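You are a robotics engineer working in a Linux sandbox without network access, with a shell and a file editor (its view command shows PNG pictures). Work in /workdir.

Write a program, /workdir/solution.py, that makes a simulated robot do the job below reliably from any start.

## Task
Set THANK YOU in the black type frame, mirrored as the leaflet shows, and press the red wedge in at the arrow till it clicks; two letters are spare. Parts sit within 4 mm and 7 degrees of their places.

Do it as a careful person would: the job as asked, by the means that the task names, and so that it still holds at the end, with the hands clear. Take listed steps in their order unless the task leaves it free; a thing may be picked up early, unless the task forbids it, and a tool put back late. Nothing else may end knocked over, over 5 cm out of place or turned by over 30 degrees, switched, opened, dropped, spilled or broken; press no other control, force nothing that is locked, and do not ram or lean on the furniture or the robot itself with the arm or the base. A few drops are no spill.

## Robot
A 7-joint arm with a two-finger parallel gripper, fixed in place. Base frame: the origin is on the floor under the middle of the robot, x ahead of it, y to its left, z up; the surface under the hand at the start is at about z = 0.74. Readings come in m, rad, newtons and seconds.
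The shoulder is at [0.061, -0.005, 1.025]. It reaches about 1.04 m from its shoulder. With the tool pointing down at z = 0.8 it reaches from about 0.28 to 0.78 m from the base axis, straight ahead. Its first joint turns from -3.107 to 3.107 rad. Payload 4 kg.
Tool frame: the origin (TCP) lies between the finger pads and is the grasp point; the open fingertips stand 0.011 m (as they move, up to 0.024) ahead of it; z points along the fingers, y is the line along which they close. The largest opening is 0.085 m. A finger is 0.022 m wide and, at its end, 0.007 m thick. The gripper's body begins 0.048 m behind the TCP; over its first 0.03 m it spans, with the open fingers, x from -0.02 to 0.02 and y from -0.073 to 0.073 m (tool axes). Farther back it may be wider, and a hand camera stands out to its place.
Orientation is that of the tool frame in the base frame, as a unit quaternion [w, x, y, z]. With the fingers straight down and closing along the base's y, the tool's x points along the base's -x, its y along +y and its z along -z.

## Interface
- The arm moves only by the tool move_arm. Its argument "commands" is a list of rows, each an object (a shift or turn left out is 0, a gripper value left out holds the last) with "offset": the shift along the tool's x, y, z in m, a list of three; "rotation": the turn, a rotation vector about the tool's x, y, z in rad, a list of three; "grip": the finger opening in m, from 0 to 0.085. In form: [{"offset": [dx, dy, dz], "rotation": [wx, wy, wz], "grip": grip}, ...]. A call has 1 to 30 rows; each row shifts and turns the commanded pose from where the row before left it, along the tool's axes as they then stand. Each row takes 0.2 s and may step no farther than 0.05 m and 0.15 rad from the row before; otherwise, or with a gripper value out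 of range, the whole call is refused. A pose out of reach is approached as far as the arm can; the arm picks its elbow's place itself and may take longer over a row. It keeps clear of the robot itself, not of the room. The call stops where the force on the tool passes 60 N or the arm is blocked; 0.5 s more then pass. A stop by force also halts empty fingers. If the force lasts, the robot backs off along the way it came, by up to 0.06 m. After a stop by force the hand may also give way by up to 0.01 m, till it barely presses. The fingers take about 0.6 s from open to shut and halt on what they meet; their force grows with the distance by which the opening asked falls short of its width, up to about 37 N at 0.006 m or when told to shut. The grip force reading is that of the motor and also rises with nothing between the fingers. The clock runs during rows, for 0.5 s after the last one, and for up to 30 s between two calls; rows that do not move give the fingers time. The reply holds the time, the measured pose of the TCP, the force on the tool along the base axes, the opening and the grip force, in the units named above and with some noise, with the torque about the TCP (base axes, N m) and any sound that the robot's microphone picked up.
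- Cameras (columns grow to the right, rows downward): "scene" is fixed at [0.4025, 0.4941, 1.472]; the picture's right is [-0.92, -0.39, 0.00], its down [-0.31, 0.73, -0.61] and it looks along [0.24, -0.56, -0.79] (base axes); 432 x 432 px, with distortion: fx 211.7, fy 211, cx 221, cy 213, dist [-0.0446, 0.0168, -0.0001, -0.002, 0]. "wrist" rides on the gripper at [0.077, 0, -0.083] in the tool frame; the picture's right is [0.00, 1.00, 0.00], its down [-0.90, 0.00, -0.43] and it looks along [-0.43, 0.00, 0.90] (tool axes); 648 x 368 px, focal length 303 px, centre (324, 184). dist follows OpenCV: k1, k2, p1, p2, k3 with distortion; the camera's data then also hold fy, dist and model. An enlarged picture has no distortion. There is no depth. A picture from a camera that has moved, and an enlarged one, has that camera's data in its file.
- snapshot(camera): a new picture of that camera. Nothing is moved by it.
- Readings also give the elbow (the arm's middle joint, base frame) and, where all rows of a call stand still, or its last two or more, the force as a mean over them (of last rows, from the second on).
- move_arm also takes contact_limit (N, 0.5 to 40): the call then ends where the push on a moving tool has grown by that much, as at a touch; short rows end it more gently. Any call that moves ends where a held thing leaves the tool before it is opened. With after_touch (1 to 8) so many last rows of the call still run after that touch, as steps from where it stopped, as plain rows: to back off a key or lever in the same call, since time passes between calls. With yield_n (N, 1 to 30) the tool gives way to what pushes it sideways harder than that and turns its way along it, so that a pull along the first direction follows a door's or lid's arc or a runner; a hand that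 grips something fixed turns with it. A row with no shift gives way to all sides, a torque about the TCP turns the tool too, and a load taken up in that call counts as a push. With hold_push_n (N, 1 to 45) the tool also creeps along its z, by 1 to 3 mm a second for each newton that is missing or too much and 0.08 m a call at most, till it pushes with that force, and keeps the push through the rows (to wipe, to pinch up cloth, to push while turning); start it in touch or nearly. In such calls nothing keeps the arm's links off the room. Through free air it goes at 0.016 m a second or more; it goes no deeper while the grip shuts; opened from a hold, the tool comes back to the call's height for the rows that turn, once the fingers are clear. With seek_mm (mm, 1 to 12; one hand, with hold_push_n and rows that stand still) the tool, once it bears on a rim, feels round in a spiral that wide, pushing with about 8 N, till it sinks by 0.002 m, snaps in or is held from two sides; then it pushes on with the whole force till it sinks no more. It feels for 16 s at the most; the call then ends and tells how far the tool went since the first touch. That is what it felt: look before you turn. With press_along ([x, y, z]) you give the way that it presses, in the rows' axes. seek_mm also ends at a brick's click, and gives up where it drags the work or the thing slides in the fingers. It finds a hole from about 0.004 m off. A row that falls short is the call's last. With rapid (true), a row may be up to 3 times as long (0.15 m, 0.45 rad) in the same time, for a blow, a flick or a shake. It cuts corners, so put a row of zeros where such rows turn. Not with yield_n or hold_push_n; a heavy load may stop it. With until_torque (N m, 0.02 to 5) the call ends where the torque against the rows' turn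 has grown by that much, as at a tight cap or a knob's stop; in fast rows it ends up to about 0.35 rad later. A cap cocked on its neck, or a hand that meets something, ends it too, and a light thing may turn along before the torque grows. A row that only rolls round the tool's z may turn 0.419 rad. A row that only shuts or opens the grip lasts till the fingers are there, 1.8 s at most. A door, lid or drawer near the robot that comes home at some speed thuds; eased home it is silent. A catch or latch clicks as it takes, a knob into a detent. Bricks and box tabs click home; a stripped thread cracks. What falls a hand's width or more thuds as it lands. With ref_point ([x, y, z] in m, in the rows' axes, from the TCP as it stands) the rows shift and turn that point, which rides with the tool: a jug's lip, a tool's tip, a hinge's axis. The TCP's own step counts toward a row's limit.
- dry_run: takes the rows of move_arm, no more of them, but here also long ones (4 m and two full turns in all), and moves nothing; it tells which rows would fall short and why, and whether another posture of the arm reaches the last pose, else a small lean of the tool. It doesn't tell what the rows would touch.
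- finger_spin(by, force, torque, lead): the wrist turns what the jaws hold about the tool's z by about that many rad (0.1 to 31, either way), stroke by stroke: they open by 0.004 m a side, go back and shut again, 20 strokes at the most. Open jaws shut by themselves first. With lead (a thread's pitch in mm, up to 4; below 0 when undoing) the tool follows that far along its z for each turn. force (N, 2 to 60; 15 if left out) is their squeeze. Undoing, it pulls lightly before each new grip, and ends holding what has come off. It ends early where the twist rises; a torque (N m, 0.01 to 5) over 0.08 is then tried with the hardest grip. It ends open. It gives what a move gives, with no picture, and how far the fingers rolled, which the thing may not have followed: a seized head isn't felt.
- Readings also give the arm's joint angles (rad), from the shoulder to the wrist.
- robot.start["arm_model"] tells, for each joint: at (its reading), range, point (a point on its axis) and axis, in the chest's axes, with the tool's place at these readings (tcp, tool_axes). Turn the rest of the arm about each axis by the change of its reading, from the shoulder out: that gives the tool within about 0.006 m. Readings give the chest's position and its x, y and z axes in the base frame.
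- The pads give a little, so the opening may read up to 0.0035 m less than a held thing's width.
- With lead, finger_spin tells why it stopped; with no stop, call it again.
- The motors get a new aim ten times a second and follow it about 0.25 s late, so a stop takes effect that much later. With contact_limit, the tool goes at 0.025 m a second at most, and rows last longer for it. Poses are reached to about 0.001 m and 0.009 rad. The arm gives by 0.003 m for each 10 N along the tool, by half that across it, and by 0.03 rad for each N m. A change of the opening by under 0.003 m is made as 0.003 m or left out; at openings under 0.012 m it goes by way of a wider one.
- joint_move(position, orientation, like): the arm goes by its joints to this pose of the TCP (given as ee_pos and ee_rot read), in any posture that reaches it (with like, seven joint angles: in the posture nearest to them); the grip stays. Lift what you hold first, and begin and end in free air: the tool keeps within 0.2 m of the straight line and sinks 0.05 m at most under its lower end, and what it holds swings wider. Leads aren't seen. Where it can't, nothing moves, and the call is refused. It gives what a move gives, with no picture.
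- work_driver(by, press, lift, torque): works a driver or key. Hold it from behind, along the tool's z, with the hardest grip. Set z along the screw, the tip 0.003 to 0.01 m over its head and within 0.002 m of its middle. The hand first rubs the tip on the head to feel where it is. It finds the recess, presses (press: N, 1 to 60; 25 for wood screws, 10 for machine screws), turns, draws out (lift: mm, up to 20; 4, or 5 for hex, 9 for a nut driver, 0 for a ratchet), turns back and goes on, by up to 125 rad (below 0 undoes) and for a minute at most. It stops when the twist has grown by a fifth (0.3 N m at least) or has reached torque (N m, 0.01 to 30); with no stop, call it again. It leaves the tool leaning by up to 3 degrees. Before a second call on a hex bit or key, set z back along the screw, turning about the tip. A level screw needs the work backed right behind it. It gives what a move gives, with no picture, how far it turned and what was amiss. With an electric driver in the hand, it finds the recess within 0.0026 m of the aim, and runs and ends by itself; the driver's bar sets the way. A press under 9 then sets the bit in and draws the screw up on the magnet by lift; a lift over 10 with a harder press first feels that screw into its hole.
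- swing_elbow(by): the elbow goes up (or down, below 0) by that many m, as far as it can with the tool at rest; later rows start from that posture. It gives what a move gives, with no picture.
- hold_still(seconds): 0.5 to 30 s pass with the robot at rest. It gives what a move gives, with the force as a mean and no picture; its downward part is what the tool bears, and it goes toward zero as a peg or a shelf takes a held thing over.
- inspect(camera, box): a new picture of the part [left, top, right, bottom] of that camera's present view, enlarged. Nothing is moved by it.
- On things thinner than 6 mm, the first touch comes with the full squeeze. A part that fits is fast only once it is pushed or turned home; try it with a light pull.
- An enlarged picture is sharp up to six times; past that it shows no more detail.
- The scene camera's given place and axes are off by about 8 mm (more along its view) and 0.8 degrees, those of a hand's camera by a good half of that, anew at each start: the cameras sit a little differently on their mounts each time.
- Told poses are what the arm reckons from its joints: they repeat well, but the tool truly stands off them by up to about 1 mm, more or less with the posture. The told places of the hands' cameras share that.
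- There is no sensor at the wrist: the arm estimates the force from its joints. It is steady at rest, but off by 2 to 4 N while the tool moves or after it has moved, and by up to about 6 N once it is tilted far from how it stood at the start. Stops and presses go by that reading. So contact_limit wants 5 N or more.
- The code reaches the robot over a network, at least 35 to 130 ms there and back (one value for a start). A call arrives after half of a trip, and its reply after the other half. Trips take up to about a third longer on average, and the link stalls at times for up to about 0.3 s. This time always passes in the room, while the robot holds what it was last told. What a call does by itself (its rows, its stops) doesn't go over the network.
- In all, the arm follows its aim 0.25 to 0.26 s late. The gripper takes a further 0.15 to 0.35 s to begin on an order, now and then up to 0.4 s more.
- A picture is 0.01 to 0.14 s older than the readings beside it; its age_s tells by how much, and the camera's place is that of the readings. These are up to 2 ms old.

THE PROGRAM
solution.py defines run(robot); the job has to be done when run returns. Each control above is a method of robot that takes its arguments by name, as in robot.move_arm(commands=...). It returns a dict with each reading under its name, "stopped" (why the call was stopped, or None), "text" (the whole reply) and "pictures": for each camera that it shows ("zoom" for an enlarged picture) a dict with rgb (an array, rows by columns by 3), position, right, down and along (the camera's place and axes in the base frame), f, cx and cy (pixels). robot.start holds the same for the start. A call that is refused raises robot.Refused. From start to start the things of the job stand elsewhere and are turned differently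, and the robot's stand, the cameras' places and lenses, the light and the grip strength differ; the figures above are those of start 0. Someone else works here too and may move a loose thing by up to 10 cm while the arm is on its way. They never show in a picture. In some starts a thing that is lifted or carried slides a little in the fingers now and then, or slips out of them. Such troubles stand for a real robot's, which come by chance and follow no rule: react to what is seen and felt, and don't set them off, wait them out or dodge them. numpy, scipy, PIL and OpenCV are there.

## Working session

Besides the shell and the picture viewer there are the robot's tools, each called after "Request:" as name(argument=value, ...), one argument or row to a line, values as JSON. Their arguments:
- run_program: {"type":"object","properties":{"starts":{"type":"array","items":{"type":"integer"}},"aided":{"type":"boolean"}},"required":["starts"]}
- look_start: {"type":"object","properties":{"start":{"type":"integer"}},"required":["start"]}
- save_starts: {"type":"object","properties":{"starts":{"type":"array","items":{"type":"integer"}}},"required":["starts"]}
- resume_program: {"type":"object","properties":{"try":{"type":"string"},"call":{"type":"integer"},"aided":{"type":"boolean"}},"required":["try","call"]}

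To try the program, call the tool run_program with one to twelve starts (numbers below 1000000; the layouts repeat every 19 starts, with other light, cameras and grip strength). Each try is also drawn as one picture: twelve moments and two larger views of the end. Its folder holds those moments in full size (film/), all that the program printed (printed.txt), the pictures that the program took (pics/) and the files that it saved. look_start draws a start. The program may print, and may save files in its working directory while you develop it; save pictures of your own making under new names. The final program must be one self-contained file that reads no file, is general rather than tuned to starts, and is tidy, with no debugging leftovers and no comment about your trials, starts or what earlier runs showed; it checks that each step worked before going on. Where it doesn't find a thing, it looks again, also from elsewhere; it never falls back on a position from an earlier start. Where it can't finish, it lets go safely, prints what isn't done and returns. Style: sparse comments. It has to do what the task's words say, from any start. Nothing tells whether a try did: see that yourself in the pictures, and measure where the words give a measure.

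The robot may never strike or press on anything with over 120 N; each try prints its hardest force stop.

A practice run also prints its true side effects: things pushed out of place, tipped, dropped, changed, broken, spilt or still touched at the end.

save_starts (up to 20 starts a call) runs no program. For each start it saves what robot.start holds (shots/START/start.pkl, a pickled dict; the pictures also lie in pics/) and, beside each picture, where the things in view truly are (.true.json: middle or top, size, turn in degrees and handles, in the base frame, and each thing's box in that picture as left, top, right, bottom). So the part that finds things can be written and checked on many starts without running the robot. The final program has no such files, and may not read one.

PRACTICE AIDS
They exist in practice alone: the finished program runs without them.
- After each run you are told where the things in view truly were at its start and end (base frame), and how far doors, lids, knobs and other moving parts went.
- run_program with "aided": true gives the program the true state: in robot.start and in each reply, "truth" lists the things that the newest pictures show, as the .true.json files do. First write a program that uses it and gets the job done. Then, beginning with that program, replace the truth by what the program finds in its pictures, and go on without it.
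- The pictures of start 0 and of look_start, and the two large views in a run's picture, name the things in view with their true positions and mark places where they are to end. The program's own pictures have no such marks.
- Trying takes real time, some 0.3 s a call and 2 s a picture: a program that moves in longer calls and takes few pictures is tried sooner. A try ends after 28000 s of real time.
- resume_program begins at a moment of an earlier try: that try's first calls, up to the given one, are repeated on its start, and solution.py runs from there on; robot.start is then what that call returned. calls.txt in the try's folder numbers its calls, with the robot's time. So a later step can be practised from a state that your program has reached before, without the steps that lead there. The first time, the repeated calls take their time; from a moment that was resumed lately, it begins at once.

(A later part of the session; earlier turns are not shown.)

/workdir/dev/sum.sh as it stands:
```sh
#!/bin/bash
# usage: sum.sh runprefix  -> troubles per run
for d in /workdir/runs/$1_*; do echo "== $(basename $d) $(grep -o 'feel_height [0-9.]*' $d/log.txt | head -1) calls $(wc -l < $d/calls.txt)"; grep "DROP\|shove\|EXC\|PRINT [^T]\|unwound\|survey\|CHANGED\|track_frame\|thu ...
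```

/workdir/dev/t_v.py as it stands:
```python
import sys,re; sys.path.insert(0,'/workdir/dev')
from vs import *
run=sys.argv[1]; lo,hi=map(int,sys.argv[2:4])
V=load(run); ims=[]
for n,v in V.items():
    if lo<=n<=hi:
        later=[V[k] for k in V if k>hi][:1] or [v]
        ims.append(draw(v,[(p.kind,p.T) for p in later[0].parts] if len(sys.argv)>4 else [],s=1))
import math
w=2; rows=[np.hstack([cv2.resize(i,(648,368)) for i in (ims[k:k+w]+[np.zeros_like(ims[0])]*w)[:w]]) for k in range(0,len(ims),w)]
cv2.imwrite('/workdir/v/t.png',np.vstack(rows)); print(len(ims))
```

Request:
run_program(
  starts=[100,101,102,103,104,105,106,107,108,109,110,111],
)

```text
start 100: the program ran to its end; ended at 1763 s after 790 calls; force stops 0; side effects: none; picture: runs/030_start100/film.png
truly, at the start (base frame, m): letter t type block middle [0.737, -0.368, 0.762], turned 177.0 degrees; letter h type block middle [0.758, -0.107, 0.762], turned 159.0 degrees; letter a type block middle [0.613, -0.541, 0.762], turned -40.0 degrees; letter n type block middle [0.617, 0.127, 0.762], turned 136.0 degrees; letter k type block middle [0.738, 0.024, 0.762], turned 52.0 degrees; heart type block middle [0.694, -0.071, 0.762], turned -11.0 degrees; letter y type block middle [0.585, 0.017, 0.762], turned 54.0 degrees; letter o type block middle [0.708, -0.513, 0.762], turned 60.0 degrees; letter u type block middle [0.73, 0.078, 0.762], turned 131.0 degrees; heart type block middle [0.741, -0.033, 0.762], turned 58.0 degrees; spacing bar middle [0.436, -0.075, 0.755], turned -127.0 degrees; spacing bar middle [0.434, -0.295, 0.754], turned 60.0 degrees; red locking wedge middle [0.543, -0.043, 0.757], turned 16.0 degrees; black type frame middle [0.615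, -0.185, 0.758], turned -90.0 degrees; green project board middle [0.615, -0.185, 0.745], turned -90.0 degrees
truly, at the end (base frame, m): letter t type block middle [0.653, -0.232, 0.767], turned -90.0 degrees; letter h type block middle [0.653, -0.208, 0.767], turned -90.0 degrees; letter a type block middle [0.653, -0.184, 0.767], turned -90.0 degrees; letter n type block middle [0.653, -0.16, 0.767], turned 90.0 degrees; letter k type block middle [0.653, -0.136, 0.767], turned -90.0 degrees; heart type block middle [0.609, -0.136, 0.767], turned -90.0 degrees; letter y type block middle [0.609, -0.208, 0.767], turned -90.0 degrees; letter o type block middle [0.609, -0.184, 0.767], turned -91.0 degrees; letter u type block middle [0.609, -0.16, 0.767], turned -90.0 degrees; heart type block middle [0.609, -0.232, 0.767], turned -90.0 degrees; spacing bar middle [0.489, -0.184, 0.81], turned 2.0 degrees; spacing bar middle [0.631, -0.185, 0.763], turned 90.0 degrees; red locking wedge middle [0.543, -0.043, 0.757], turned 16.0 degrees; black type frame middle [0.616, -0.185, 0.758], turned -90.0 degrees; green project board middle [0.615, -0.185, 0.745], turned -90.0 degrees; letter v type block middle [0.68, -0.33, 0.762], turned -85.0 degrees
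Stopping: no more headway
Not set: bar, wedge
The wedge has not clicked in.

start 101: the program ran to its end; ended at 888 s after 526 calls; force stops 0; side effects: none; picture: runs/030_start101/film.png
truly, at the start (base frame, m): letter t type block middle [0.584, -0.204, 0.762], turned 90.0 degrees; letter h type block middle [0.749, -0.068, 0.762], turned 117.0 degrees; letter a type block middle [0.732, -0.411, 0.762], turned -121.0 degrees; letter n type block middle [0.64, 0.28, 0.762], turned -7.0 degrees; letter k type block middle [0.736, -0.141, 0.762], turned -102.0 degrees; heart type block middle [0.741, -0.265, 0.762], turned 96.0 degrees; letter y type block middle [0.753, 0.024, 0.762], turned 150.0 degrees; letter o type block middle [0.598, -0.449, 0.762], turned 43.0 degrees; letter u type block middle [0.767, 0.21, 0.762], turned -158.0 degrees; heart type block middle [0.573, 0.046, 0.762], turned 15.0 degrees; spacing bar middle [0.544, 0.259, 0.758], turned -1.0 degrees; spacing bar middle [0.47, -0.221, 0.758], turned 172.0 degrees; red locking wedge middle [0.481, -0.144, 0.757], turned -19.0 degrees
truly, at the end (base frame, m): letter t type block middle [0.652, -0.132, 0.767], turned -90.0 degrees; letter h type block middle [0.652, -0.108, 0.767], turned 90.0 degrees; letter a type block middle [0.652, -0.084, 0.767], turned -90.0 degrees; letter n type block middle [0.652, -0.06, 0.767], turned -90.0 degrees; letter k type block middle [0.652, -0.036, 0.767], turned -90.0 degrees; heart type block middle [0.608, -0.132, 0.767], turned -90.0 degrees; letter y type block middle [0.608, -0.108, 0.767], turned -90.0 degrees; letter o type block middle [0.608, -0.084, 0.767], turned 90.0 degrees; letter u type block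 middle [0.608, -0.06, 0.767], turned -90.0 degrees; heart type block middle [0.608, -0.036, 0.767], turned -90.0 degrees; spacing bar middle [0.586, -0.084, 0.763], turned -90.0 degrees; spacing bar middle [0.63, -0.084, 0.763], turned 90.0 degrees; red locking wedge middle [0.571, -0.085, 0.766], turned 90.0 degrees; black type frame middle [0.615, -0.085, 0.758], turned -90.0 degrees; green project board middle [0.615, -0.085, 0.745], turned -90.0 degrees; letter v type block middle [0.68, -0.23, 0.762], turned -85.0 degrees
THANK YOU is set and the wedge has clicked in.

start 102: the program ran to its end; ended at 854 s after 503 calls; force stops 0; side effects: none; picture: runs/030_start102/film.png
truly, at the start (base frame, m): letter t type block middle [0.576, -0.348, 0.762], turned 130.0 degrees; letter h type block middle [0.735, -0.043, 0.762], turned 138.0 degrees; letter a type block middle [0.76, -0.458, 0.762], turned 171.0 degrees; letter n type block middle [0.609, 0.162, 0.762], turned 99.0 degrees; letter k type block middle [0.647, -0.033, 0.762], turned 177.0 degrees; heart type block middle [0.717, -0.279, 0.762], turned 146.0 degrees; letter y type block middle [0.597, -0.054, 0.762], turned -179.0 degrees; letter o type block middle [0.663, -0.47, 0.762], turned 173.0 degrees; letter u type block middle [0.651, 0.07, 0.762], turned 48.0 degrees; heart type block middle [0.753, -0.192, 0.762], turned 24.0 degrees; spacing bar middle [0.425, -0.085, 0.754], turned -41.0 degrees; spacing bar middle [0.491, -0.433, 0.758], turned -136.0 degrees; red locking wedge middle [0.433, -0.309, 0.747], turned -76.0 degrees; pack of backing boards middle [0.55, 0.505, 0.749], turned -2.0 degrees
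truly, at the end (base frame, m): letter t type block middle [0.652, -0.232, 0.767], turned -90.0 degrees; letter h type block middle [0.652, -0.208, 0.767], turned 90.0 degrees; letter a type block middle [0.652, -0.184, 0.767], turned -90.0 degrees; letter n type block middle [0.652, -0.16, 0.767], turned 90.0 degrees; letter k type block middle [0.652, -0.136, 0.767], turned -90.0 degrees; heart type block middle [0.608, -0.136, 0.767], turned -90.0 degrees; letter y type block middle [0.608, -0.208, 0.767], turned -90.0 degrees; letter o type block middle [0.608, -0.184, 0.767], turned 90.0 degrees; letter u type block middle [0.608, -0.16, 0.767], turned -90.0 degrees; heart type block middle [0.608, -0.232, 0.767], turned -90.0 degrees; spacing bar middle [0.586, -0.185, 0.763], turned -90.0 degrees; spacing bar middle [0.63, -0.185, 0.763], turned -90.0 degrees; red locking wedge middle [0.571, -0.185, 0.766], turned 91.0 degrees; black type frame middle [0.615, -0.185, 0.758], turned -90.0 degrees; green project board middle [0.615, -0.185, 0.745], turned -90.0 degrees; letter v type block middle [0.68, -0.33, 0.762], turned -85.0 degrees
THANK YOU is set and the wedge has clicked in.

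start 103: the program ran to its end; ended at 1188 s after 611 calls; force stops 0; side effects: none; picture: runs/030_start103/film.png
truly, at the start (base frame, m): letter t type block middle [0.765, 0.059, 0.762], turned 175.0 degrees; letter h type block middle [0.747, 0.105, 0.762], turned 90.0 degrees; letter a type block middle [0.68, -0.341, 0.762], turned 143.0 degrees; letter n type block middle [0.633, 0.284, 0.762], turned 107.0 degrees; letter k type block middle [0.65, 0.179, 0.762], turned -69.0 degrees; heart type block middle [0.739, -0.018, 0.762], turned -58.0 degrees; letter y type block middle [0.726, 0.185, 0.762], turned 164.0 degrees; letter o type block middle [0.568, -0.355, 0.762], turned -86.0 degrees; letter u type block middle [0.697, 0.315, 0.762], turned -135.0 degrees; heart type block middle [0.753, -0.192, 0.762], turned 161.0 degrees; spacing bar middle [0.488, -0.109, 0.758], turned -90.0 degrees; spacing bar middle [0.456, -0.305, 0.758], turned 163.0 degrees; red locking wedge middle [0.432, -0.034, 0.752], turned -164.0 degrees; letter e type block middle [0.605, -0.25, 0.762], turned -94.0 degrees; black type frame middle [0.615, -0.035, 0.758], turned -90.0 degrees; green project board middle [0.615, -0.035, 0.745], turned -90.0 degrees
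truly, at the end (base frame, m): letter t type block middle [0.652, -0.082, 0.767], turned -90.0 degrees; letter h type block middle [0.652, -0.058, 0.767], turned 90.0 degrees; letter a type block middle [0.652, -0.034, 0.767], turned -90.0 degrees; letter n type block middle [0.652, -0.01, 0.767], turned 90.0 degrees; letter k type block middle [0.652, 0.014, 0.767], turned -90.0 degrees; heart type block middle [0.608, 0.014, 0.767], turned -90.0 degrees; letter y type block middle [0.608, -0.058, 0.767], turned -90.0 degrees; letter o type block middle [0.608, -0.034, 0.767], turned -90.0 degrees; letter u type block middle [0.608, -0.01, 0.767], turned -90.0 degrees; heart type block middle [0.608, -0.083, 0.767], turned -90.0 degrees; spacing bar middle [0.63, -0.035, 0.763], turned -90.0 degrees; spacing bar middle [0.586, -0.035, 0.763], turned 90.0 degrees; red locking wedge middle [0.571, -0.035, 0.766], turned 91.0 degrees; black type frame middle [0.615, -0.035, 0.758], turned -90.0 degrees; green project board middle [0.615, -0.035, 0.745], turned -90.0 degrees; letter v type block middle [0.68, -0.18, 0.762], turned -85.0 degrees
THANK YOU is set and the wedge has clicked in.

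start 104: the program ran to its end; ended at 1058 s after 597 calls; force stops 0; side effects: none; picture: runs/030_start104/film.png
truly, at the start (base frame, m): letter t type block middle [0.744, -0.217, 0.762], turned 73.0 degrees; letter h type block middle [0.625, 0.038, 0.762], turned 33.0 degrees; letter a type block middle [0.688, -0.314, 0.762], turned -151.0 degrees; letter n type block middle [0.684, 0.293, 0.762], turned -59.0 degrees; letter k type block middle [0.76, -0.007, 0.762], turned 76.0 degrees; heart type block middle [0.763, -0.307, 0.762], turned 173.0 degrees; letter y type block middle [0.745, 0.108, 0.762], turned -105.0 degrees; letter o type block middle [0.747, -0.372, 0.762], turned 91.0 degrees; letter u type block middle [0.745, 0.239, 0.762], turned 71.0 degrees; heart type block middle [0.743, -0.086, 0.762], turned 82.0 degrees; spacing bar middle [0.554, 0.146, 0.758], turned -78.0 degrees; spacing bar middle [0.428, -0.115, 0.754], turned 52.0 degrees; red locking wedge middle [0.506, -0.157, 0.757], turned -64.0 degrees; black type frame middle [0.615, -0.085, 0.758], turned -90.0 degrees; green project board middle [0.615, -0.085, 0.745], turned -90.0 degrees; letter e type block middle [0.605, -0.3, 0.762], turned -94.0 degrees
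truly, at the end (base frame, m): letter t type block middle [0.652, -0.132, 0.767], turned -90.0 degrees; letter h type block middle [0.652, -0.108, 0.767], turned 90.0 degrees; letter a type block middle [0.652, -0.084, 0.767], turned -90.0 degrees; letter n type block middle [0.652, -0.06, 0.767], turned -90.0 degrees; letter k type block middle [0.652, -0.036, 0.767], turned -90.0 degrees; heart type block middle [0.608, -0.132, 0.767], turned -90.0 degrees; letter y type block middle [0.608, -0.108, 0.767], turned -90.0 degrees; letter o type block middle [0.608, -0.084, 0.767], turned -90.0 degrees; letter u type block middle [0.608, -0.06, 0.767], turned -90.0 degrees; heart type block middle [0.608, -0.036, 0.767], turned -90.0 degrees; spacing bar middle [0.63, -0.084, 0.763], turned -90.0 degrees; spacing bar middle [0.586, -0.085, 0.763], turned -90.0 degrees; red locking wedge middle [0.571, -0.085, 0.766], turned 90.0 degrees; black type frame middle [0.615, -0.085, 0.758], turned -90.0 degrees; green project board middle [0.615, -0.085, 0.745], turned -90.0 degrees; letter v type block middle [0.68, -0.23, 0.762], turned -85.0 degrees
THANK YOU is set and the wedge has clicked in.

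start 105: the program ran to its end; ended at 1556 s after 849 calls; force stops 0; side effects: none; picture: runs/030_start105/film.png
truly, at the start (base frame, m): letter t type block middle [0.605, -0.28, 0.762], turned -86.0 degrees; letter h type block middle [0.745, 0.054, 0.762], turned 179.0 degrees; letter a type block middle [0.711, -0.435, 0.762], turned -13.0 degrees; letter n type block middle [0.605, 0.209, 0.762], turned 96.0 degrees; letter k type block middle [0.748, -0.173, 0.762], turned -77.0 degrees; heart type block middle [0.734, -0.097, 0.762], turned 22.0 degrees; letter y type block middle [0.674, 0.073, 0.762], turned 112.0 degrees; letter o type block middle [0.709, -0.507, 0.762], turned -116.0 degrees; letter u type block middle [0.731, 0.115, 0.762], turned 4.0 degrees; heart type block middle [0.74, -0.007, 0.762], turned -18.0 degrees; spacing bar middle [0.502, 0.156, 0.758], turned -107.0 degrees; spacing bar middle [0.475, -0.37, 0.758], turned -65.0 degrees; red locking wedge middle [0.444, -0.053, 0.747], turned -90.0 degrees; black type frame middle [0.615, -0.135, 0.758], turned -90.0 degrees; green project board middle [0.615, -0.135, 0.745], turned -90.0 degrees; letter v type block middle [0.68, -0.28, 0.762], turned -85.0 degrees
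truly, at the end (base frame, m): letter t type block middle [0.652, -0.182, 0.767], turned -90.0 degrees; letter h type block middle [0.652, -0.158, 0.767], turned 90.0 degrees; letter a type block middle [0.652, -0.134, 0.767], turned -90.0 degrees; letter n type block middle [0.652, -0.11, 0.767], turned 90.0 degrees; letter k type block middle [0.652, -0.086, 0.767], turned -90.0 degrees; heart type block middle [0.608, -0.086, 0.767], turned -90.0 degrees; letter y type block middle [0.608, -0.158, 0.767], turned -90.0 degrees; letter o type block middle [0.608, -0.134, 0.767], turned -90.0 degrees; letter u type block middle [0.608, -0.11, 0.767], turned -90.0 degrees; heart type block middle [0.608, -0.182, 0.767], turned -90.0 degrees; spacing bar middle [0.586, -0.134, 0.763], turned 90.0 degrees; spacing bar middle [0.63, -0.134, 0.763], turned -90.0 degrees; red locking wedge middle [0.571, -0.135, 0.766], turned -89.0 degrees; black type frame middle [0.615, -0.135, 0.758], turned -90.0 degrees; green project board middle [0.615, -0.135, 0.745], turned -90.0 degrees; letter v type block middle [0.68, -0.28, 0.762], turned -85.0 degrees
THANK YOU is set and the wedge has clicked in.

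start 106: the program ran to its end; ended at 1165 s after 657 calls; force stops 0; side effects: none; picture: runs/030_start106/film.png
truly, at the start (base frame, m): letter t type block middle [0.603, -0.213, 0.762], turned 56.0 degrees; letter h type block middle [0.729, 0.023, 0.762], turned -80.0 degrees; letter a type block middle [0.763, -0.341, 0.762], turned -104.0 degrees; letter n type block middle [0.631, 0.24, 0.762], turned 48.0 degrees; letter k type block middle [0.727, -0.222, 0.762], turned -104.0 degrees; heart type block middle [0.745, -0.28, 0.762], turned -87.0 degrees; letter y type block middle [0.569, 0.03, 0.762], turned 118.0 degrees; letter o type block middle [0.729, -0.404, 0.762], turned -12.0 degrees; letter u type block middle [0.577, 0.272, 0.762], turned 179.0 degrees; heart type block middle [0.719, -0.034, 0.762], turned -33.0 degrees; spacing bar middle [0.543, 0.273, 0.758], turned 92.0 degrees; spacing bar middle [0.544, -0.351, 0.758], turned -99.0 degrees; red locking wedge middle [0.401, -0.039, 0.747], turned 76.0 degrees
truly, at the end (base frame, m): letter t type block middle [0.652, -0.132, 0.767], turned -90.0 degrees; letter h type block middle [0.652, -0.108, 0.767], turned -90.0 degrees; letter a type block middle [0.652, -0.084, 0.767], turned -90.0 degrees; letter n type block middle [0.652, -0.06, 0.767], turned 90.0 degrees; letter k type block middle [0.652, -0.036, 0.767], turned -90.0 degrees; heart type block middle [0.608, -0.132, 0.767], turned -90.0 degrees; letter y type block middle [0.608, -0.108, 0.767], turned -90.0 degrees; letter o type block middle [0.608, -0.084, 0.767], turned -90.0 degrees; letter u type block middle [0.608, -0.06, 0.767], turned -90.0 degrees; heart type block middle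 [0.608, -0.036, 0.767], turned -90.0 degrees; spacing bar middle [0.586, -0.085, 0.763], turned 90.0 degrees; spacing bar middle [0.63, -0.085, 0.763], turned -90.0 degrees; red locking wedge middle [0.571, -0.085, 0.766], turned 90.0 degrees; black type frame middle [0.615, -0.085, 0.758], turned -90.0 degrees; green project board middle [0.615, -0.085, 0.745], turned -90.0 degrees; letter v type block middle [0.68, -0.23, 0.762], turned -85.0 degrees
Stopping: no more headway
Not set: bar

start 107: the program ran to its end; ended at 967 s after 550 calls; force stops 0; side effects: none; picture: runs/030_start107/film.png
truly, at the start (base frame, m): letter t type block middle [0.63, -0.159, 0.762], turned -25.0 degrees; letter h type block middle [0.729, 0.062, 0.762], turned -177.0 degrees; letter a type block middle [0.751, -0.267, 0.762], turned -165.0 degrees; letter n type block middle [0.744, 0.285, 0.762], turned -67.0 degrees; letter k type block middle [0.731, -0.2, 0.762], turned -30.0 degrees; heart type block middle [0.721, -0.053, 0.762], turned -71.0 degrees; letter y type block middle [0.713, 0.11, 0.762], turned -79.0 degrees; letter o type block middle [0.761, -0.34, 0.762], turned -81.0 degrees; letter u type block middle [0.603, 0.312, 0.762], turned 68.0 degrees; heart type block middle [0.66, 0.1, 0.762], turned -93.0 degrees; spacing bar middle [0.436, 0.2, 0.754], turned 64.0 degrees; spacing bar middle [0.45, -0.131, 0.757], turned -148.0 degrees; red locking wedge middle [0.501, 0.013, 0.757], turned -11.0 degrees
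truly, at the end (base frame, m): letter t type block middle [0.652, -0.082, 0.767], turned -90.0 degrees; letter h type block middle [0.652, -0.058, 0.767], turned -90.0 degrees; letter a type block middle [0.652, -0.034, 0.767], turned -90.0 degrees; letter n type block middle [0.652, -0.01, 0.767], turned -90.0 degrees; letter k type block middle [0.652, 0.014, 0.767], turned -90.0 degrees; heart type block middle [0.608, 0.014, 0.767], turned -90.0 degrees; letter y type block middle [0.608, -0.058, 0.767], turned -90.0 degrees; letter o type block middle [0.608, -0.034, 0.767], turned 90.0 degrees; letter u type block middle [0.608, -0.01, 0.767], turned -90.0 degrees; heart type block middle [0.608, -0.082, 0.767], turned -90.0 degrees; spacing bar middle [0.63, -0.034, 0.763], turned 90.0 degrees; spacing bar middle [0.586, -0.034, 0.763], turned -90.0 degrees; red locking wedge middle [0.571, -0.035, 0.766], turned -90.0 degrees; black type frame middle [0.615, -0.035, 0.758], turned -90.0 degrees; green project board middle [0.615, -0.035, 0.745], turned -90.0 degrees; letter v type block middle [0.68, -0.18, 0.762], turned -85.0 degrees
THANK YOU is set and the wedge has clicked in.

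start 108: the program ran to its end; ended at 1170 s after 656 calls; force stops 0; side effects: none; picture: runs/030_start108/film.png
truly, at the start (base frame, m): letter t type block middle [0.731, -0.275, 0.762], turned 52.0 degrees; letter h type block middle [0.728, -0.156, 0.762], turned -80.0 degrees; letter a type block middle [0.752, -0.538, 0.762], turned 126.0 degrees; letter n type block middle [0.637, 0.126, 0.762], turned 91.0 degrees; letter k type block middle [0.605, -0.062, 0.762], turned -45.0 degrees; heart type block middle [0.73, -0.334, 0.762], turned -94.0 degrees; letter y type block middle [0.605, 0.03, 0.762], turned -88.0 degrees; letter o type block middle [0.746, -0.475, 0.762], turned 86.0 degrees; letter u type block middle [0.568, 0.168, 0.762], turned -72.0 degrees; heart type block middle [0.737, 0.027, 0.762], turned -102.0 degrees; spacing bar middle [0.543, -0.018, 0.758], turned 86.0 degrees; spacing bar middle [0.55, -0.512, 0.758], turned 124.0 degrees; red locking wedge middle [0.462, -0.192, 0.757], turned 95.0 degrees; pack of backing boards middle [0.55, 0.505, 0.749], turned -2.0 degrees
truly, at the end (base frame, m): letter t type block middle [0.652, -0.233, 0.767], turned -90.0 degrees; letter h type block middle [0.652, -0.208, 0.767], turned -90.0 degrees; letter a type block middle [0.652, -0.184, 0.767], turned -90.0 degrees; letter n type block middle [0.652, -0.16, 0.767], turned 90.0 degrees; letter k type block middle [0.652, -0.136, 0.767], turned -90.0 degrees; heart type block middle [0.608, -0.233, 0.767], turned -90.0 degrees; letter y type block middle [0.608, -0.208, 0.767], turned -90.0 degrees; letter o type block middle [0.608, -0.184, 0.767], turned -90.0 degrees; letter u type block middle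 [0.608, -0.16, 0.767], turned -90.0 degrees; heart type block middle [0.608, -0.136, 0.767], turned -90.0 degrees; spacing bar middle [0.63, -0.184, 0.763], turned 90.0 degrees; spacing bar middle [0.586, -0.185, 0.763], turned 90.0 degrees; red locking wedge middle [0.571, -0.185, 0.766], turned 90.0 degrees; black type frame middle [0.615, -0.185, 0.758], turned -90.0 degrees; green project board middle [0.615, -0.185, 0.745], turned -90.0 degrees; letter v type block middle [0.68, -0.33, 0.762], turned -85.0 degrees
THANK YOU is set and the wedge has clicked in.

start 109: the program ran to its end; ended at 838 s after 504 calls; force stops 0; side effects: none; picture: runs/030_start109/film.png
truly, at the start (base frame, m): letter t type block middle [0.726, -0.152, 0.762], turned -1.0 degrees; letter h type block middle [0.755, 0.115, 0.762], turned -88.0 degrees; letter a type block middle [0.71, -0.349, 0.762], turned 157.0 degrees; letter n type block middle [0.754, 0.263, 0.762], turned 41.0 degrees; letter k type block middle [0.749, 0.04, 0.762], turned 139.0 degrees; heart type block middle [0.733, -0.247, 0.762], turned 76.0 degrees; letter y type block middle [0.631, 0.161, 0.762], turned 45.0 degrees; letter o type block middle [0.645, -0.383, 0.762], turned -57.0 degrees; letter u type block middle [0.575, 0.226, 0.762], turned 110.0 degrees; heart type block middle [0.626, 0.083, 0.762], turned -36.0 degrees; spacing bar middle [0.454, 0.19, 0.758], turned 2.0 degrees; spacing bar middle [0.481, -0.191, 0.758], turned -100.0 degrees; red locking wedge middle [0.501, 0.085, 0.757], turned -168.0 degrees
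truly, at the end (base frame, m): letter t type block middle [0.652, -0.082, 0.767], turned -90.0 degrees; letter h type block middle [0.652, -0.058, 0.767], turned -90.0 degrees; letter a type block middle [0.652, -0.034, 0.767], turned -90.0 degrees; letter n type block middle [0.652, -0.01, 0.767], turned -90.0 degrees; letter k type block middle [0.652, 0.014, 0.767], turned -90.0 degrees; heart type block middle [0.608, -0.083, 0.767], turned -90.0 degrees; letter y type block middle [0.608, -0.058, 0.767], turned -90.0 degrees; letter o type block middle [0.608, -0.034, 0.767], turned -90.0 degrees; letter u type block middle [0.608, -0.01, 0.767], turned -90.0 degrees; heart type block middle [0.608, 0.014, 0.767], turned -90.0 degrees; spacing bar middle [0.586, -0.035, 0.763], turned 90.0 degrees; spacing bar middle [0.63, -0.035, 0.763], turned -90.0 degrees; red locking wedge middle [0.571, -0.035, 0.766], turned -90.0 degrees; black type frame middle [0.615, -0.035, 0.758], turned -90.0 degrees; green project board middle [0.615, -0.035, 0.745], turned -90.0 degrees; letter v type block middle [0.68, -0.18, 0.762], turned -85.0 degrees
THANK YOU is set and the wedge has clicked in.

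start 110: the program ran to its end; ended at 1199 s after 644 calls; force stops 0; side effects: none; picture: runs/030_start110/film.png
truly, at the start (base frame, m): letter t type block middle [0.739, -0.277, 0.762], turned 69.0 degrees; letter h type block middle [0.75, -0.115, 0.762], turned -159.0 degrees; letter a type block middle [0.667, -0.453, 0.762], turned 174.0 degrees; letter n type block middle [0.603, 0.223, 0.762], turned -121.0 degrees; letter k type block middle [0.729, 0.073, 0.762], turned -116.0 degrees; heart type block middle [0.68, -0.35, 0.762], turned -83.0 degrees; letter y type block middle [0.75, 0.001, 0.762], turned 108.0 degrees; letter o type block middle [0.751, -0.462, 0.762], turned -171.0 degrees; letter u type block middle [0.726, 0.184, 0.762], turned 151.0 degrees; heart type block middle [0.687, -0.016, 0.762], turned 176.0 degrees; spacing bar middle [0.467, 0.055, 0.758], turned 12.0 degrees; spacing bar middle [0.441, -0.334, 0.755], turned 124.0 degrees; red locking wedge middle [0.534, -0.276, 0.757], turned 179.0 degrees; letter e type block middle [0.605, -0.35, 0.762], turned -94.0 degrees; black type frame middle [0.615, -0.135, 0.758], turned -90.0 degrees; letter v type block middle [0.68, -0.28, 0.762], turned -85.0 degrees
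truly, at the end (base frame, m): letter t type block middle [0.652, -0.182, 0.767], turned -90.0 degrees; letter h type block middle [0.652, -0.158, 0.767], turned -90.0 degrees; letter a type block middle [0.652, -0.134, 0.767], turned -90.0 degrees; letter n type block middle [0.652, -0.11, 0.767], turned -90.0 degrees; letter k type block middle [0.652, -0.086, 0.767], turned -90.0 degrees; heart type block middle [0.608, -0.182, 0.767], turned -90.0 degrees; letter y type block middle [0.608, -0.158, 0.767], turned -90.0 degrees; letter o type block middle [0.608, -0.134, 0.767], turned 90.0 degrees; letter u type block middle [0.608, -0.11, 0.767], turned -90.0 degrees; heart type block middle [0.608, -0.086, 0.767], turned -90.0 degrees; spacing bar middle [0.586, -0.134, 0.763], turned 90.0 degrees; spacing bar middle [0.63, -0.135, 0.763], turned 90.0 degrees; red locking wedge middle [0.571, -0.135, 0.766], turned 90.0 degrees; black type frame middle [0.615, -0.135, 0.758], turned -90.0 degrees; green project board middle [0.615, -0.135, 0.745], turned -90.0 degrees; letter v type block middle [0.68, -0.28, 0.762], turned -85.0 degrees
THANK YOU is set and the wedge has clicked in.

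start 111: the program ran to its end; ended at 866 s after 510 calls; force stops 0; side effects: none; picture: runs/030_start111/film.png
truly, at the start (base frame, m): letter t type block middle [0.677, -0.014, 0.762], turned -2.0 degrees; letter h type block middle [0.749, -0.002, 0.762], turned -58.0 degrees; letter a type block middle [0.753, -0.433, 0.762], turned -129.0 degrees; letter n type block middle [0.733, 0.104, 0.762], turned 4.0 degrees; letter k type block middle [0.728, -0.285, 0.762], turned 164.0 degrees; heart type block middle [0.664, -0.347, 0.762], turned 172.0 degrees; letter y type block middle [0.731, -0.108, 0.762], turned 140.0 degrees; letter o type block middle [0.708, -0.494, 0.762], turned -92.0 degrees; letter u type block middle [0.587, 0.241, 0.762], turned 72.0 degrees; heart type block middle [0.747, 0.052, 0.762], turned 164.0 degrees; spacing bar middle [0.476, 0.111, 0.758], turned 148.0 degrees; spacing bar middle [0.5, -0.265, 0.758], turned 158.0 degrees; red locking wedge middle [0.465, -0.034, 0.757], turned 155.0 degrees
truly, at the end (base frame, m): letter t type block middle [0.652, -0.182, 0.767], turned -90.0 degrees; letter h type block middle [0.652, -0.158, 0.767], turned -90.0 degrees; letter a type block middle [0.652, -0.134, 0.767], turned -90.0 degrees; letter n type block middle [0.652, -0.11, 0.767], turned 90.0 degrees; letter k type block middle [0.652, -0.086, 0.767], turned -90.0 degrees; heart type block middle [0.608, -0.182, 0.767], turned -90.0 degrees; letter y type block middle [0.608, -0.158, 0.767], turned -90.0 degrees; letter o type block middle [0.608, -0.134, 0.767], turned 90.0 degrees; letter u type block middle [0.608, -0.11, 0.767], turned -90.0 degrees; heart type block middle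 [0.608, -0.086, 0.767], turned -90.0 degrees; spacing bar middle [0.63, -0.134, 0.763], turned 90.0 degrees; spacing bar middle [0.586, -0.134, 0.763], turned 90.0 degrees; red locking wedge middle [0.571, -0.135, 0.766], turned -90.0 degrees; black type frame middle [0.615, -0.135, 0.758], turned -90.0 degrees; green project board middle [0.615, -0.135, 0.745], turned -90.0 degrees; letter v type block middle [0.68, -0.28, 0.762], turned -85.0 degrees
THANK YOU is set and the wedge has clicked in.
```

```bash
cd /workdir; dev/sum.sh 030 120 8
```

```text
== 030_start100 feel_height 755.12 calls 790
[44]   load CHANGED [0.57 0.11 3.59] [ 0.  -0.2 -0. ]
[68]   EXC fill Trouble('stopped in row 1: the held thing left the tool') [0. 0. 0.] [-2.0, 3.2, -0.4]
[479]   EXC fill Trouble('stopped in row 9: the held thing left the tool') [0. 0. 0.] [-1.4, 1.5, -0.6]
[502]   EXC take Trouble('the fingers missed bar') [0.09 0.42 1.87] [0.3, -0.5, 2.0]
[521] shove bar@[ 582.59 -130.28  772.91] top[0 1 0] yaw-89 tilt10 s0.67 (1.4s)
[553] shove bar@[ 581.94 -155.35  766.94] top[0 1 0] yaw-89 tilt5 s0.84 (1.0s)
[569]   EXC take Trouble('the fingers missed bar') [-0.69 -0.54  1.66] [-6.1, 2.0, 2.9]
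[586] shove bar@[ 581.27 -155.12  767.47] top[0 1 0] yaw-92 tilt5 s0.91 (0.9s)
== 030_start101 feel_height 754.82 calls 526
[430] track_frame moved 1.2 [614.46 -82.86] -88.99 (0.2s)
[443] track_frame moved 1.2 [614.73 -84.07] -90.00 (0.4s)
[475]   load CHANGED [-2.05  0.17  2.19] [ 0.   0.9 -0. ]
[506] track_frame moved 1.2 [614.1  -83.51] -89.63 (0.2s)
== 030_start102 feel_height 754.72 calls 503
[410]   load CHANGED [0.28 0.01 1.93] [-0.  -0.9  0. ]
[455]   load CHANGED [-0.6   0.12  2.36] [ 0.  -3.3 -0. ]
== 030_start103 feel_height 755.02 calls 611
[59] track_frame moved 1.6 [614.76 -34.93] -90.01 (0.5s)
[70] track_frame moved 1.9 [616.64 -34.68] -89.86 (0.0s)
[107] track_frame moved 1.5 [614.92 -35.02] -90.05 (0.6s)
[146] survey U0.83 Y0.81 wedge0.95 V0.81 heart0.82 heart0.83 T0.83 O0.84 E0.83 bar0.93 wedge0.97 K0.65 N0.59 A0.69 bar0.
[159] track_frame moved 1.4 [616.28 -34.93] -89.87 (0.0s)
[192] track_frame moved 1.3 [614.79 -35.  ] -90.04 (0.6s)
[204] track_frame moved 1.4 [616.16 -35.04] -89.84 (0.0s)
[217] track_frame moved 1.3 [615.26 -34.14] -90.44 (0.7s)
== 030_start104 feel_height 755.02 calls 597
[2]   short by [0.   0.01] q [-2.81 -0.86 -2.81  0.92  0.12  1.65 -2.18] goal [0.6  0.03 0.96] [-120.   26.    0.] at [-
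[4]   unwound [-0.    0.35 -0.08  1.49  0.02  1.29 -0.03] [0.51 0.03 1.02]
[100]   load CHANGED [-0.02  0.13  3.55] [-0.   0.7  0. ]
[201]   EXC fill Trouble('stopped in row 6: the held thing left the tool') [0. 0. 0.] [-1.8, 0.6, -0.1]
[264]   load CHANGED [-0.1   0.15  3.9 ] [-0.   0.4 -0. ]
[265]   EXC fill Trouble('heart has slid too far in the fingers') [0.36 0.58 0.51] [-0.7, 0.7, -1.1]
[313]   load CHANGED [-1.26  0.17  3.45] [-0.  -2.2 -0. ]
[361]   load CHANGED [-1.21  0.1   2.48] [ 0.  -2.2 -0. ]
== 030_start105 feel_height 755.12 calls 849
[146]   load CHANGED [-0.24  0.15  3.55] [-0.  -1.5 -0. ]
[258]   EXC fill Trouble('stopped in row 7: the held thing left the tool') [0. 0. 0.] [-1.6, -0.2, 0.3]
[353]   EXC fill Trouble('stopped in row 9: the held thing left the tool') [0. 0. 0.] [-2.8, 0.0, -0.8]
[401]   load CHANGED [1.16 0.16 0.41] [ 0.   4.7 -0. ]
[532]   load CHANGED [-0.19  0.13  0.72] [-0.  -2.3  0. ]
[582]   EXC fill Trouble('stopped in row 7: the held thing left the tool') [0. 0. 0.] [-0.1, 0.2, 0.6]
[625]   EXC take Trouble('bar is no longer where it was') [-0.5  0.2  0.7] [-0.4, 0.6, -1.0]
[659]   load CHANGED [ 0.87 -0.02  3.88] [0.  0.4 0. ]
== 030_start106 feel_height 754.92 calls 657
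[46]   EXC fill Trouble('stopped in row 6: the held thing left the tool') [0. 0. 0.] [-0.4, -0.4, -1.0]
[124]   load CHANGED [-1.47 -0.02  1.99] [-0.  -3.3 -0. ]
[349]   EXC take Trouble('U is no longer where it was') [-0.14 -0.11  0.26] [0.4, -1.2, -0.1]
[417]   EXC fill Trouble('stopped in row 5: the held thing left the tool') [0. 0. 0.] [-2.1, -0.7, -1.4]
[435]   EXC take Trouble('stopped in row 3: the held thing left the tool') [0. 0. 0.] [-0.1, 1.0, -1.2]
[503]   load CHANGED [-1.35  0.    2.96] [ 0.  -0.9 -0. ]
[655] PRINT Stopping: no more headway
[657] PRINT Not set: bar
== 030_start107 feel_height 755.52 calls 550
[421]   load CHANGED [0.07 0.13 2.2 ] [-0.  1.  0.]
[502]   load CHANGED [-0.3   0.35  3.08] [0. 4. 0.]
[530] track_frame moved 1.2 [615.05 -34.04] -89.77 (0.0s)
== 030_start108 feel_height 754.52 calls 656
[94]   EXC take Trouble('stopped in row 3: the held thing left the tool') [0. 0. 0.] [4.4, -0.2, 0.6]
[115]   load CHANGED [-3.45  0.09  3.79] [-0.  -3.1 -0. ]
[297]   EXC fill Trouble('U has slipped out') [ 0.3  -0.56 -1.61] [2.4, 0.5, 1.0]
[339]   load CHANGED [-1.64  0.37  2.76] [-0.  -2.3  0. ]
[371]   load CHANGED [-2.21  0.12  2.67] [ 0.  -1.6 -0. ]
[438]   load CHANGED [-0.4   0.19  4.44] [-0.   0.1  0. ]
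[439]   EXC fill Trouble('O has slid too far in the fingers') [-0.46 -0.19  0.61] [1.7, -1.0, -0.4]
== 030_start109 feel_height 755.12 calls 504
== 030_start110 feel_height 755.12 calls 644
[471]   EXC take Trouble('the fingers missed bar') [ 0.61 -0.41  1.12] [-1.4, 0.2, 2.3]
[499]   load CHANGED [-1.41  0.04  3.3 ] [0.  0.2 0. ]
[592]   load CHANGED [-1.41  0.27  1.05] [-0.  -5.2  0. ]
== 030_start111 feel_height 754.82 calls 510
```

```bash
cd /workdir; awk -F'[][]' '$2>=470' runs/030_start100/log.txt | grep -v "tip \[\|recover\|PRINT Try" | sed 's/review K | N | A | H | T | ba | he | U | O | Y | he/rv/' | cut -c1-150 | head -58; echo; tail -9 runs/030_start106/log.txt | cut -c1-190
```

```text
[472] examine bar [0.57 0.03 0.76] -> bar@[565.35  25.21 758.12] top[0 0 1] yaw150 tilt0 s0.71 nv3 (2.1s)
[478] take bar@[565.33  25.11 758.11] top[0 0 1] yaw150 tilt0 s0.71 ang [-30.   0.  -0.] w14 o25 gap13.9 strain0.00 (1.0s)
[479]   !! move_arm stopped in row 9: the held thing left the tool; th [] [0.5733, -0.1891, 0.8251] [-1.4, 1.5, -0.6]
[479]   EXC fill Trouble('stopped in row 9: the held thing left the tool') [0. 0. 0.] [-1.4, 1.5, -0.6]
[487] review K | N | A | H | T | ba d(0.1 0.8 0.0) a1 s0.50 | he | U | O | Y | he | STRAY bar@[ 577.4  -179.79  767.41] top[0 1 0] yaw94 tilt5 s0.83 (
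[497] examine bar [ 0.58 -0.18  0.77] -> bar@[ 577.39 -179.88  767.87] top[0 1 0] yaw94 tilt5 s0.72 nv3 (9.2s)
[502]   EXC take Trouble('the fingers missed bar') [0.09 0.42 1.87] [0.3, -0.5, 2.0]
[508] review K | N | A | H | T | ba d(0.0 1.4 0.0) a0 s0.55 | he | U | O | Y | he | STRAY bar@[ 582.92 -174.    763.02] top[0 0 1] yaw-90 tilt0 s0.41 
[517] examine bar [ 0.58 -0.17  0.76] -> bar@[ 583.06 -180.27  772.91] top[0 1 0] yaw-89 tilt10 s0.67 nv3 (9.7s)
[521] shove bar@[ 582.59 -130.28  772.91] top[0 1 0] yaw-89 tilt10 s0.67 (1.4s)
[526] rv | STRAY bar@[ 581.62 -142.21  771.35] top[0 1 0] yaw-89 tilt6 s0.54 (4.6s)
[533] examine None [ 0.58 -0.22  0.77] -> None nv3 (22.7s)
[538] rv | STRAY bar@[ 581.66 -145.5   771.25] top[0 1 0] yaw-89 tilt7 s0.57 (4.7s)
[544] examine bar [ 0.58 -0.15  0.77] -> None nv3 (21.5s)
[550] examine bar [ 0.58 -0.18  0.77] -> bar@[ 582.27 -180.34  766.94] top[0 1 0] yaw-89 tilt5 s0.84 nv3 (4.8s)
[553] shove bar@[ 581.94 -155.35  766.94] top[0 1 0] yaw-89 tilt5 s0.84 (1.0s)
[557] rv | STRAY bar@[ 581.9  -157.66  769.6 ] top[0 1 0] yaw-89 tilt8 s0.60 (4.5s)
[563] examine bar [ 0.58 -0.16  0.77] -> bar@[ 583.75 -180.1   767.1 ] top[0 1 0] yaw-89 tilt13 s0.67 nv3 (9.3s)
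[569]   EXC take Trouble('the fingers missed bar') [-0.69 -0.54  1.66] [-6.1, 2.0, 2.9]
[575] review K | N | A | H | T | ba d(0.0 1.4 0.0) a0 s0.90 | he | U | O | Y | he | STRAY bar@[ 579.89 -179.68  768.44] top[0 1 0] yaw-92 tilt6 s0.83 
[583] examine bar [ 0.58 -0.18  0.77] -> bar@[ 580.2  -180.1   767.47] top[0 1 0] yaw-92 tilt5 s0.91 nv3 (1.8s)
[586] shove bar@[ 581.27 -155.12  767.47] top[0 1 0] yaw-92 tilt5 s0.91 (0.9s)
[590] review K | N | A | H | T | ba d(0.1 2.6 0.0) a2 s0.80 | he | U | O | Y | he | STRAY bar@[ 581.33 -160.34  761.99] top[0 1 0] yaw-93 tilt0 s0.52 
[597] examine None [ 0.58 -0.23  0.77] -> None nv3 (23.6s)
[602] review K | N | A | H | T | ba d(0.0 2.2 0.0) a1 s0.75 | he | U | O | Y | he | STRAY bar@[ 580.51 -166.26  768.4 ] top[0 1 0] yaw-93 tilt5 s0.59 
[608] examine bar [ 0.58 -0.17  0.77] -> bar@[ 579.95 -179.87  767.37] top[0 1 0] yaw-93 tilt5 s0.84 nv3 (4.5s)
[611] shove bar@[ 581.04 -154.89  767.37] top[0 1 0] yaw-93 tilt5 s0.84 (0.9s)
[615] rv | STRAY bar@[ 580.98 -159.38  770.57] top[0 1 0] yaw-92 tilt7 s0.62 (4.3s)
[621] examine bar [ 0.58 -0.16  0.77] -> bar@[ 580.53 -178.91  767.32] top[0 1 0] yaw-92 tilt5 s0.90 nv3 (4.4s)
[625] shove bar@[ 581.61 -153.93  767.32] top[0 1 0] yaw-92 tilt5 s0.90 (0.8s)
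[630] rv | STRAY bar@[ 581.59 -158.55  770.62] top[0 1 0] yaw-92 tilt7 s0.66 (4.6s)
[636] examine bar [ 0.58 -0.16  0.77] -> bar@[ 581.13 -176.1   767.03] top[0 1 0] yaw-92 tilt5 s0.88 nv3 (2.6s)
[640] shove bar@[ 581.64 -164.12  767.03] top[0 1 0] yaw-92 tilt5 s0.88 (0.7s)
[645] review K | N | A | H | T | ba d(0.1 1.3 0.0) a0 s0.80 | he | U | O | Y | he | STRAY bar@[ 581.9  -167.38  761.98] top[0 1 0] yaw-93 tilt0 s0.52 
[651] examine bar [ 0.58 -0.17  0.76] -> bar@[ 581.28 -175.97  767.14] top[0 1 0] yaw-92 tilt5 s0.86 nv3 (2.4s)
[655] shove bar@[ 582.34 -150.99  767.14] top[0 1 0] yaw-92 tilt5 s0.86 (0.8s)
[660] review K | N | A | H | T | ba d(0.1 1.9 0.0) a1 s0.82 | he | U | O | Y | he | STRAY bar@[ 581.6  -161.44  768.7 ] top[0 1 0] yaw-92 tilt5 s0.64 
[666] examine bar [ 0.58 -0.16  0.77] -> bar@[ 581.26 -175.69  767.29] top[0 1 0] yaw-92 tilt5 s0.89 nv3 (2.7s)
[670] shove bar@[ 582.32 -150.71  767.29] top[0 1 0] yaw-92 tilt5 s0.89 (0.8s)
[675] review K | N | A | H | T | ba d(0.2 1.8 0.0) a1 s0.82 | he | U | O | Y | he | STRAY bar@[ 581.42 -160.25  769.27] top[0 1 0] yaw-92 tilt6 s0.68 
[681] examine bar [ 0.58 -0.16  0.77] -> bar@[ 581.14 -175.5   767.58] top[0 1 0] yaw-92 tilt5 s0.88 nv3 (2.6s)
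[685] shove bar@[ 582.2  -150.52  767.58] top[0 1 0] yaw-92 tilt5 s0.88 (0.8s)
[690] review K | N | A | H | T | ba d(0.2 2.0 0.0) a1 s0.78 | he | U | O | Y | he | STRAY bar@[ 581.63 -160.72  768.73] top[0 1 0] yaw-93 tilt5 s0.63 
[696] examine bar [ 0.58 -0.16  0.77] -> bar@[ 581.26 -175.59  767.29] top[0 1 0] yaw-92 tilt5 s0.89 nv3 (2.6s)
[700] shove bar@[ 582.33 -150.61  767.29] top[0 1 0] yaw-92 tilt5 s0.89 (0.8s)
[705] review K | N | A | H | T | ba d(0.3 1.3 0.0) a0 s0.71 | he | U | O | Y | he | STRAY bar@[ 581.77 -159.8   768.63] top[0 1 0] yaw-92 tilt6 s0.69 
[711] examine bar [ 0.58 -0.16  0.77] -> bar@[ 581.49 -173.56  767.94] top[0 1 0] yaw-92 tilt6 s0.90 nv3 (2.6s)
[714] shove bar@[ 582.54 -148.58  767.94] top[0 1 0] yaw-92 tilt6 s0.90 (1.0s)
[718] rv | STRAY bar@[ 582.28 -158.8   768.99] top[0 1 0] yaw-92 tilt6 s0.69 (4.5s)
[724] examine bar [ 0.58 -0.16  0.77] -> bar@[ 582.09 -172.18  766.32] top[0 1 0] yaw-92 tilt6 s0.88 nv3 (2.5s)
[728] shove bar@[ 582.58 -160.19  766.32] top[0 1 0] yaw-92 tilt6 s0.88 (0.8s)
[733] review K | N | A | H | T | ba d(0.3 1.3 0.0) a0 s0.75 | he | U | O | Y | he | STRAY bar@[ 582.62 -162.55  761.95] top[0 1 0] yaw-93 tilt0 s0.55 
[739] examine bar [ 0.58 -0.16  0.76] -> bar@[ 581.96 -172.01  767.52] top[0 1 0] yaw-92 tilt6 s0.89 nv3 (2.6s)
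[743] shove bar@[ 582.98 -147.03  767.52] top[0 1 0] yaw-92 tilt6 s0.89 (0.8s)
[748] rv | STRAY bar@[ 582.17 -156.99  769.24] top[0 1 0] yaw-92 tilt6 s0.68 (4.7s)
[754] examine bar [ 0.58 -0.16  0.77] -> bar@[ 581.86 -171.67  767.74] top[0 1 0] yaw-92 tilt6 s0.92 nv3 (2.6s)
[757] shove bar@[ 582.88 -146.69  767.74] top[0 1 0] yaw-92 tilt6 s0.92 (1.0s)
[761] rv | STRAY bar@[ 582.79 -150.82  770.47] top[0 1 0] yaw-92 tilt8 s0.73 (5.0s)

[638]      tip [  0.5  -44.19  21.75] err [ 0.28  0.71 12.75] F [ 0.   -6.41 20.4 ]
[639] press_wedge None (0.0s)
[643] review K | N | A | H | T | ba d(0.2 12.0 0.0) a1 s0.68 | he | U | O | Y | he | ba | we (4.5s)
[647] review K | N | A | H | T | ba d(0.3 9.9 0.0) a0 s0.75 | he | U | O | Y | he | ba | we (4.6s)
[651] review K | N | A | H | T | ba d(0.2 9.8 0.0) a0 s0.79 | he | U | O | Y | he | ba | we (4.7s)
[655] review K | N | A | H | T | ba d(0.2 12.9 0.0) a1 s0.68 | he | U | O | Y | he | ba | we (4.8s)
[655] PRINT Stopping: no more headway
[657] recover  (0.0s)
[657] PRINT Not set: bar
```

```bash
cd /workdir; awk -F'[][]' '$2>=762' runs/030_start100/log.txt | grep -v "tip \[\|recover\|PRINT Try" | sed 's/review K | N | A | H | T | ba | he | U | O | Y | he/rv/' | cut -c1-150; grep "review.*ba d" runs/030_start106/log.txt | cut -c1-120 | tail -12 | head -8; python3 dev/t_v.py 030_start100 490 499 x
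```

```text
[767] examine bar [ 0.58 -0.15  0.77] -> bar@[ 582.37 -166.64  767.97] top[0 1 0] yaw-92 tilt6 s0.86 nv3 (2.8s)
[776] take bar@[ 582.27 -166.59  768.28] top[0 1 0] yaw-92 tilt6 s0.86 ang [ 87. -31.  -1.] w16 o27 gap16.0 strain0.00 (0.3s)
[784] put_down bar@[ 490.18 -183.55  809.75] top[-1  0  0] yaw157 tilt0 s0.00 (0.1s)
[788] rv (4.1s)
[788] PRINT Stopping: no more headway
[790] PRINT Not set: bar, wedge
[790] PRINT The wedge has not clicked in.
[306] review K | N d(-0.9 -1.3 0.4) a0 s0.64 | A | H | T | ba d(-0.5 -20.4 -0.0) a0 s0.81 (2.8s)
[569] review K | N | A | H | T | ba | he | U d(-0.9 -2.3 0.2) a0 s0.74 | O | Y | he | ba d(-0.3 -12.3 -0.0) a0 s0.80 (4.
[578] review K | N | A | H | T | ba d(0.1 1.2 0.0) a1 s0.63 | he | U | O | Y | he | ba (4.9s)
[603] review K | N | A | H | T | ba d(0.2 1.2 0.0) a0 s0.88 | he | U | O | Y | he | ba (4.5s)
[634] review K | N | A | H | T | ba d(0.2 10.9 0.0) a1 s0.68 | he | U | O | Y | he | ba | we (4.3s)
[643] review K | N | A | H | T | ba d(0.2 12.0 0.0) a1 s0.68 | he | U | O | Y | he | ba | we (4.5s)
[647] review K | N | A | H | T | ba d(0.3 9.9 0.0) a0 s0.75 | he | U | O | Y | he | ba | we (4.6s)
[651] review K | N | A | H | T | ba d(0.2 9.8 0.0) a0 s0.79 | he | U | O | Y | he | ba | we (4.7s)
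4
```

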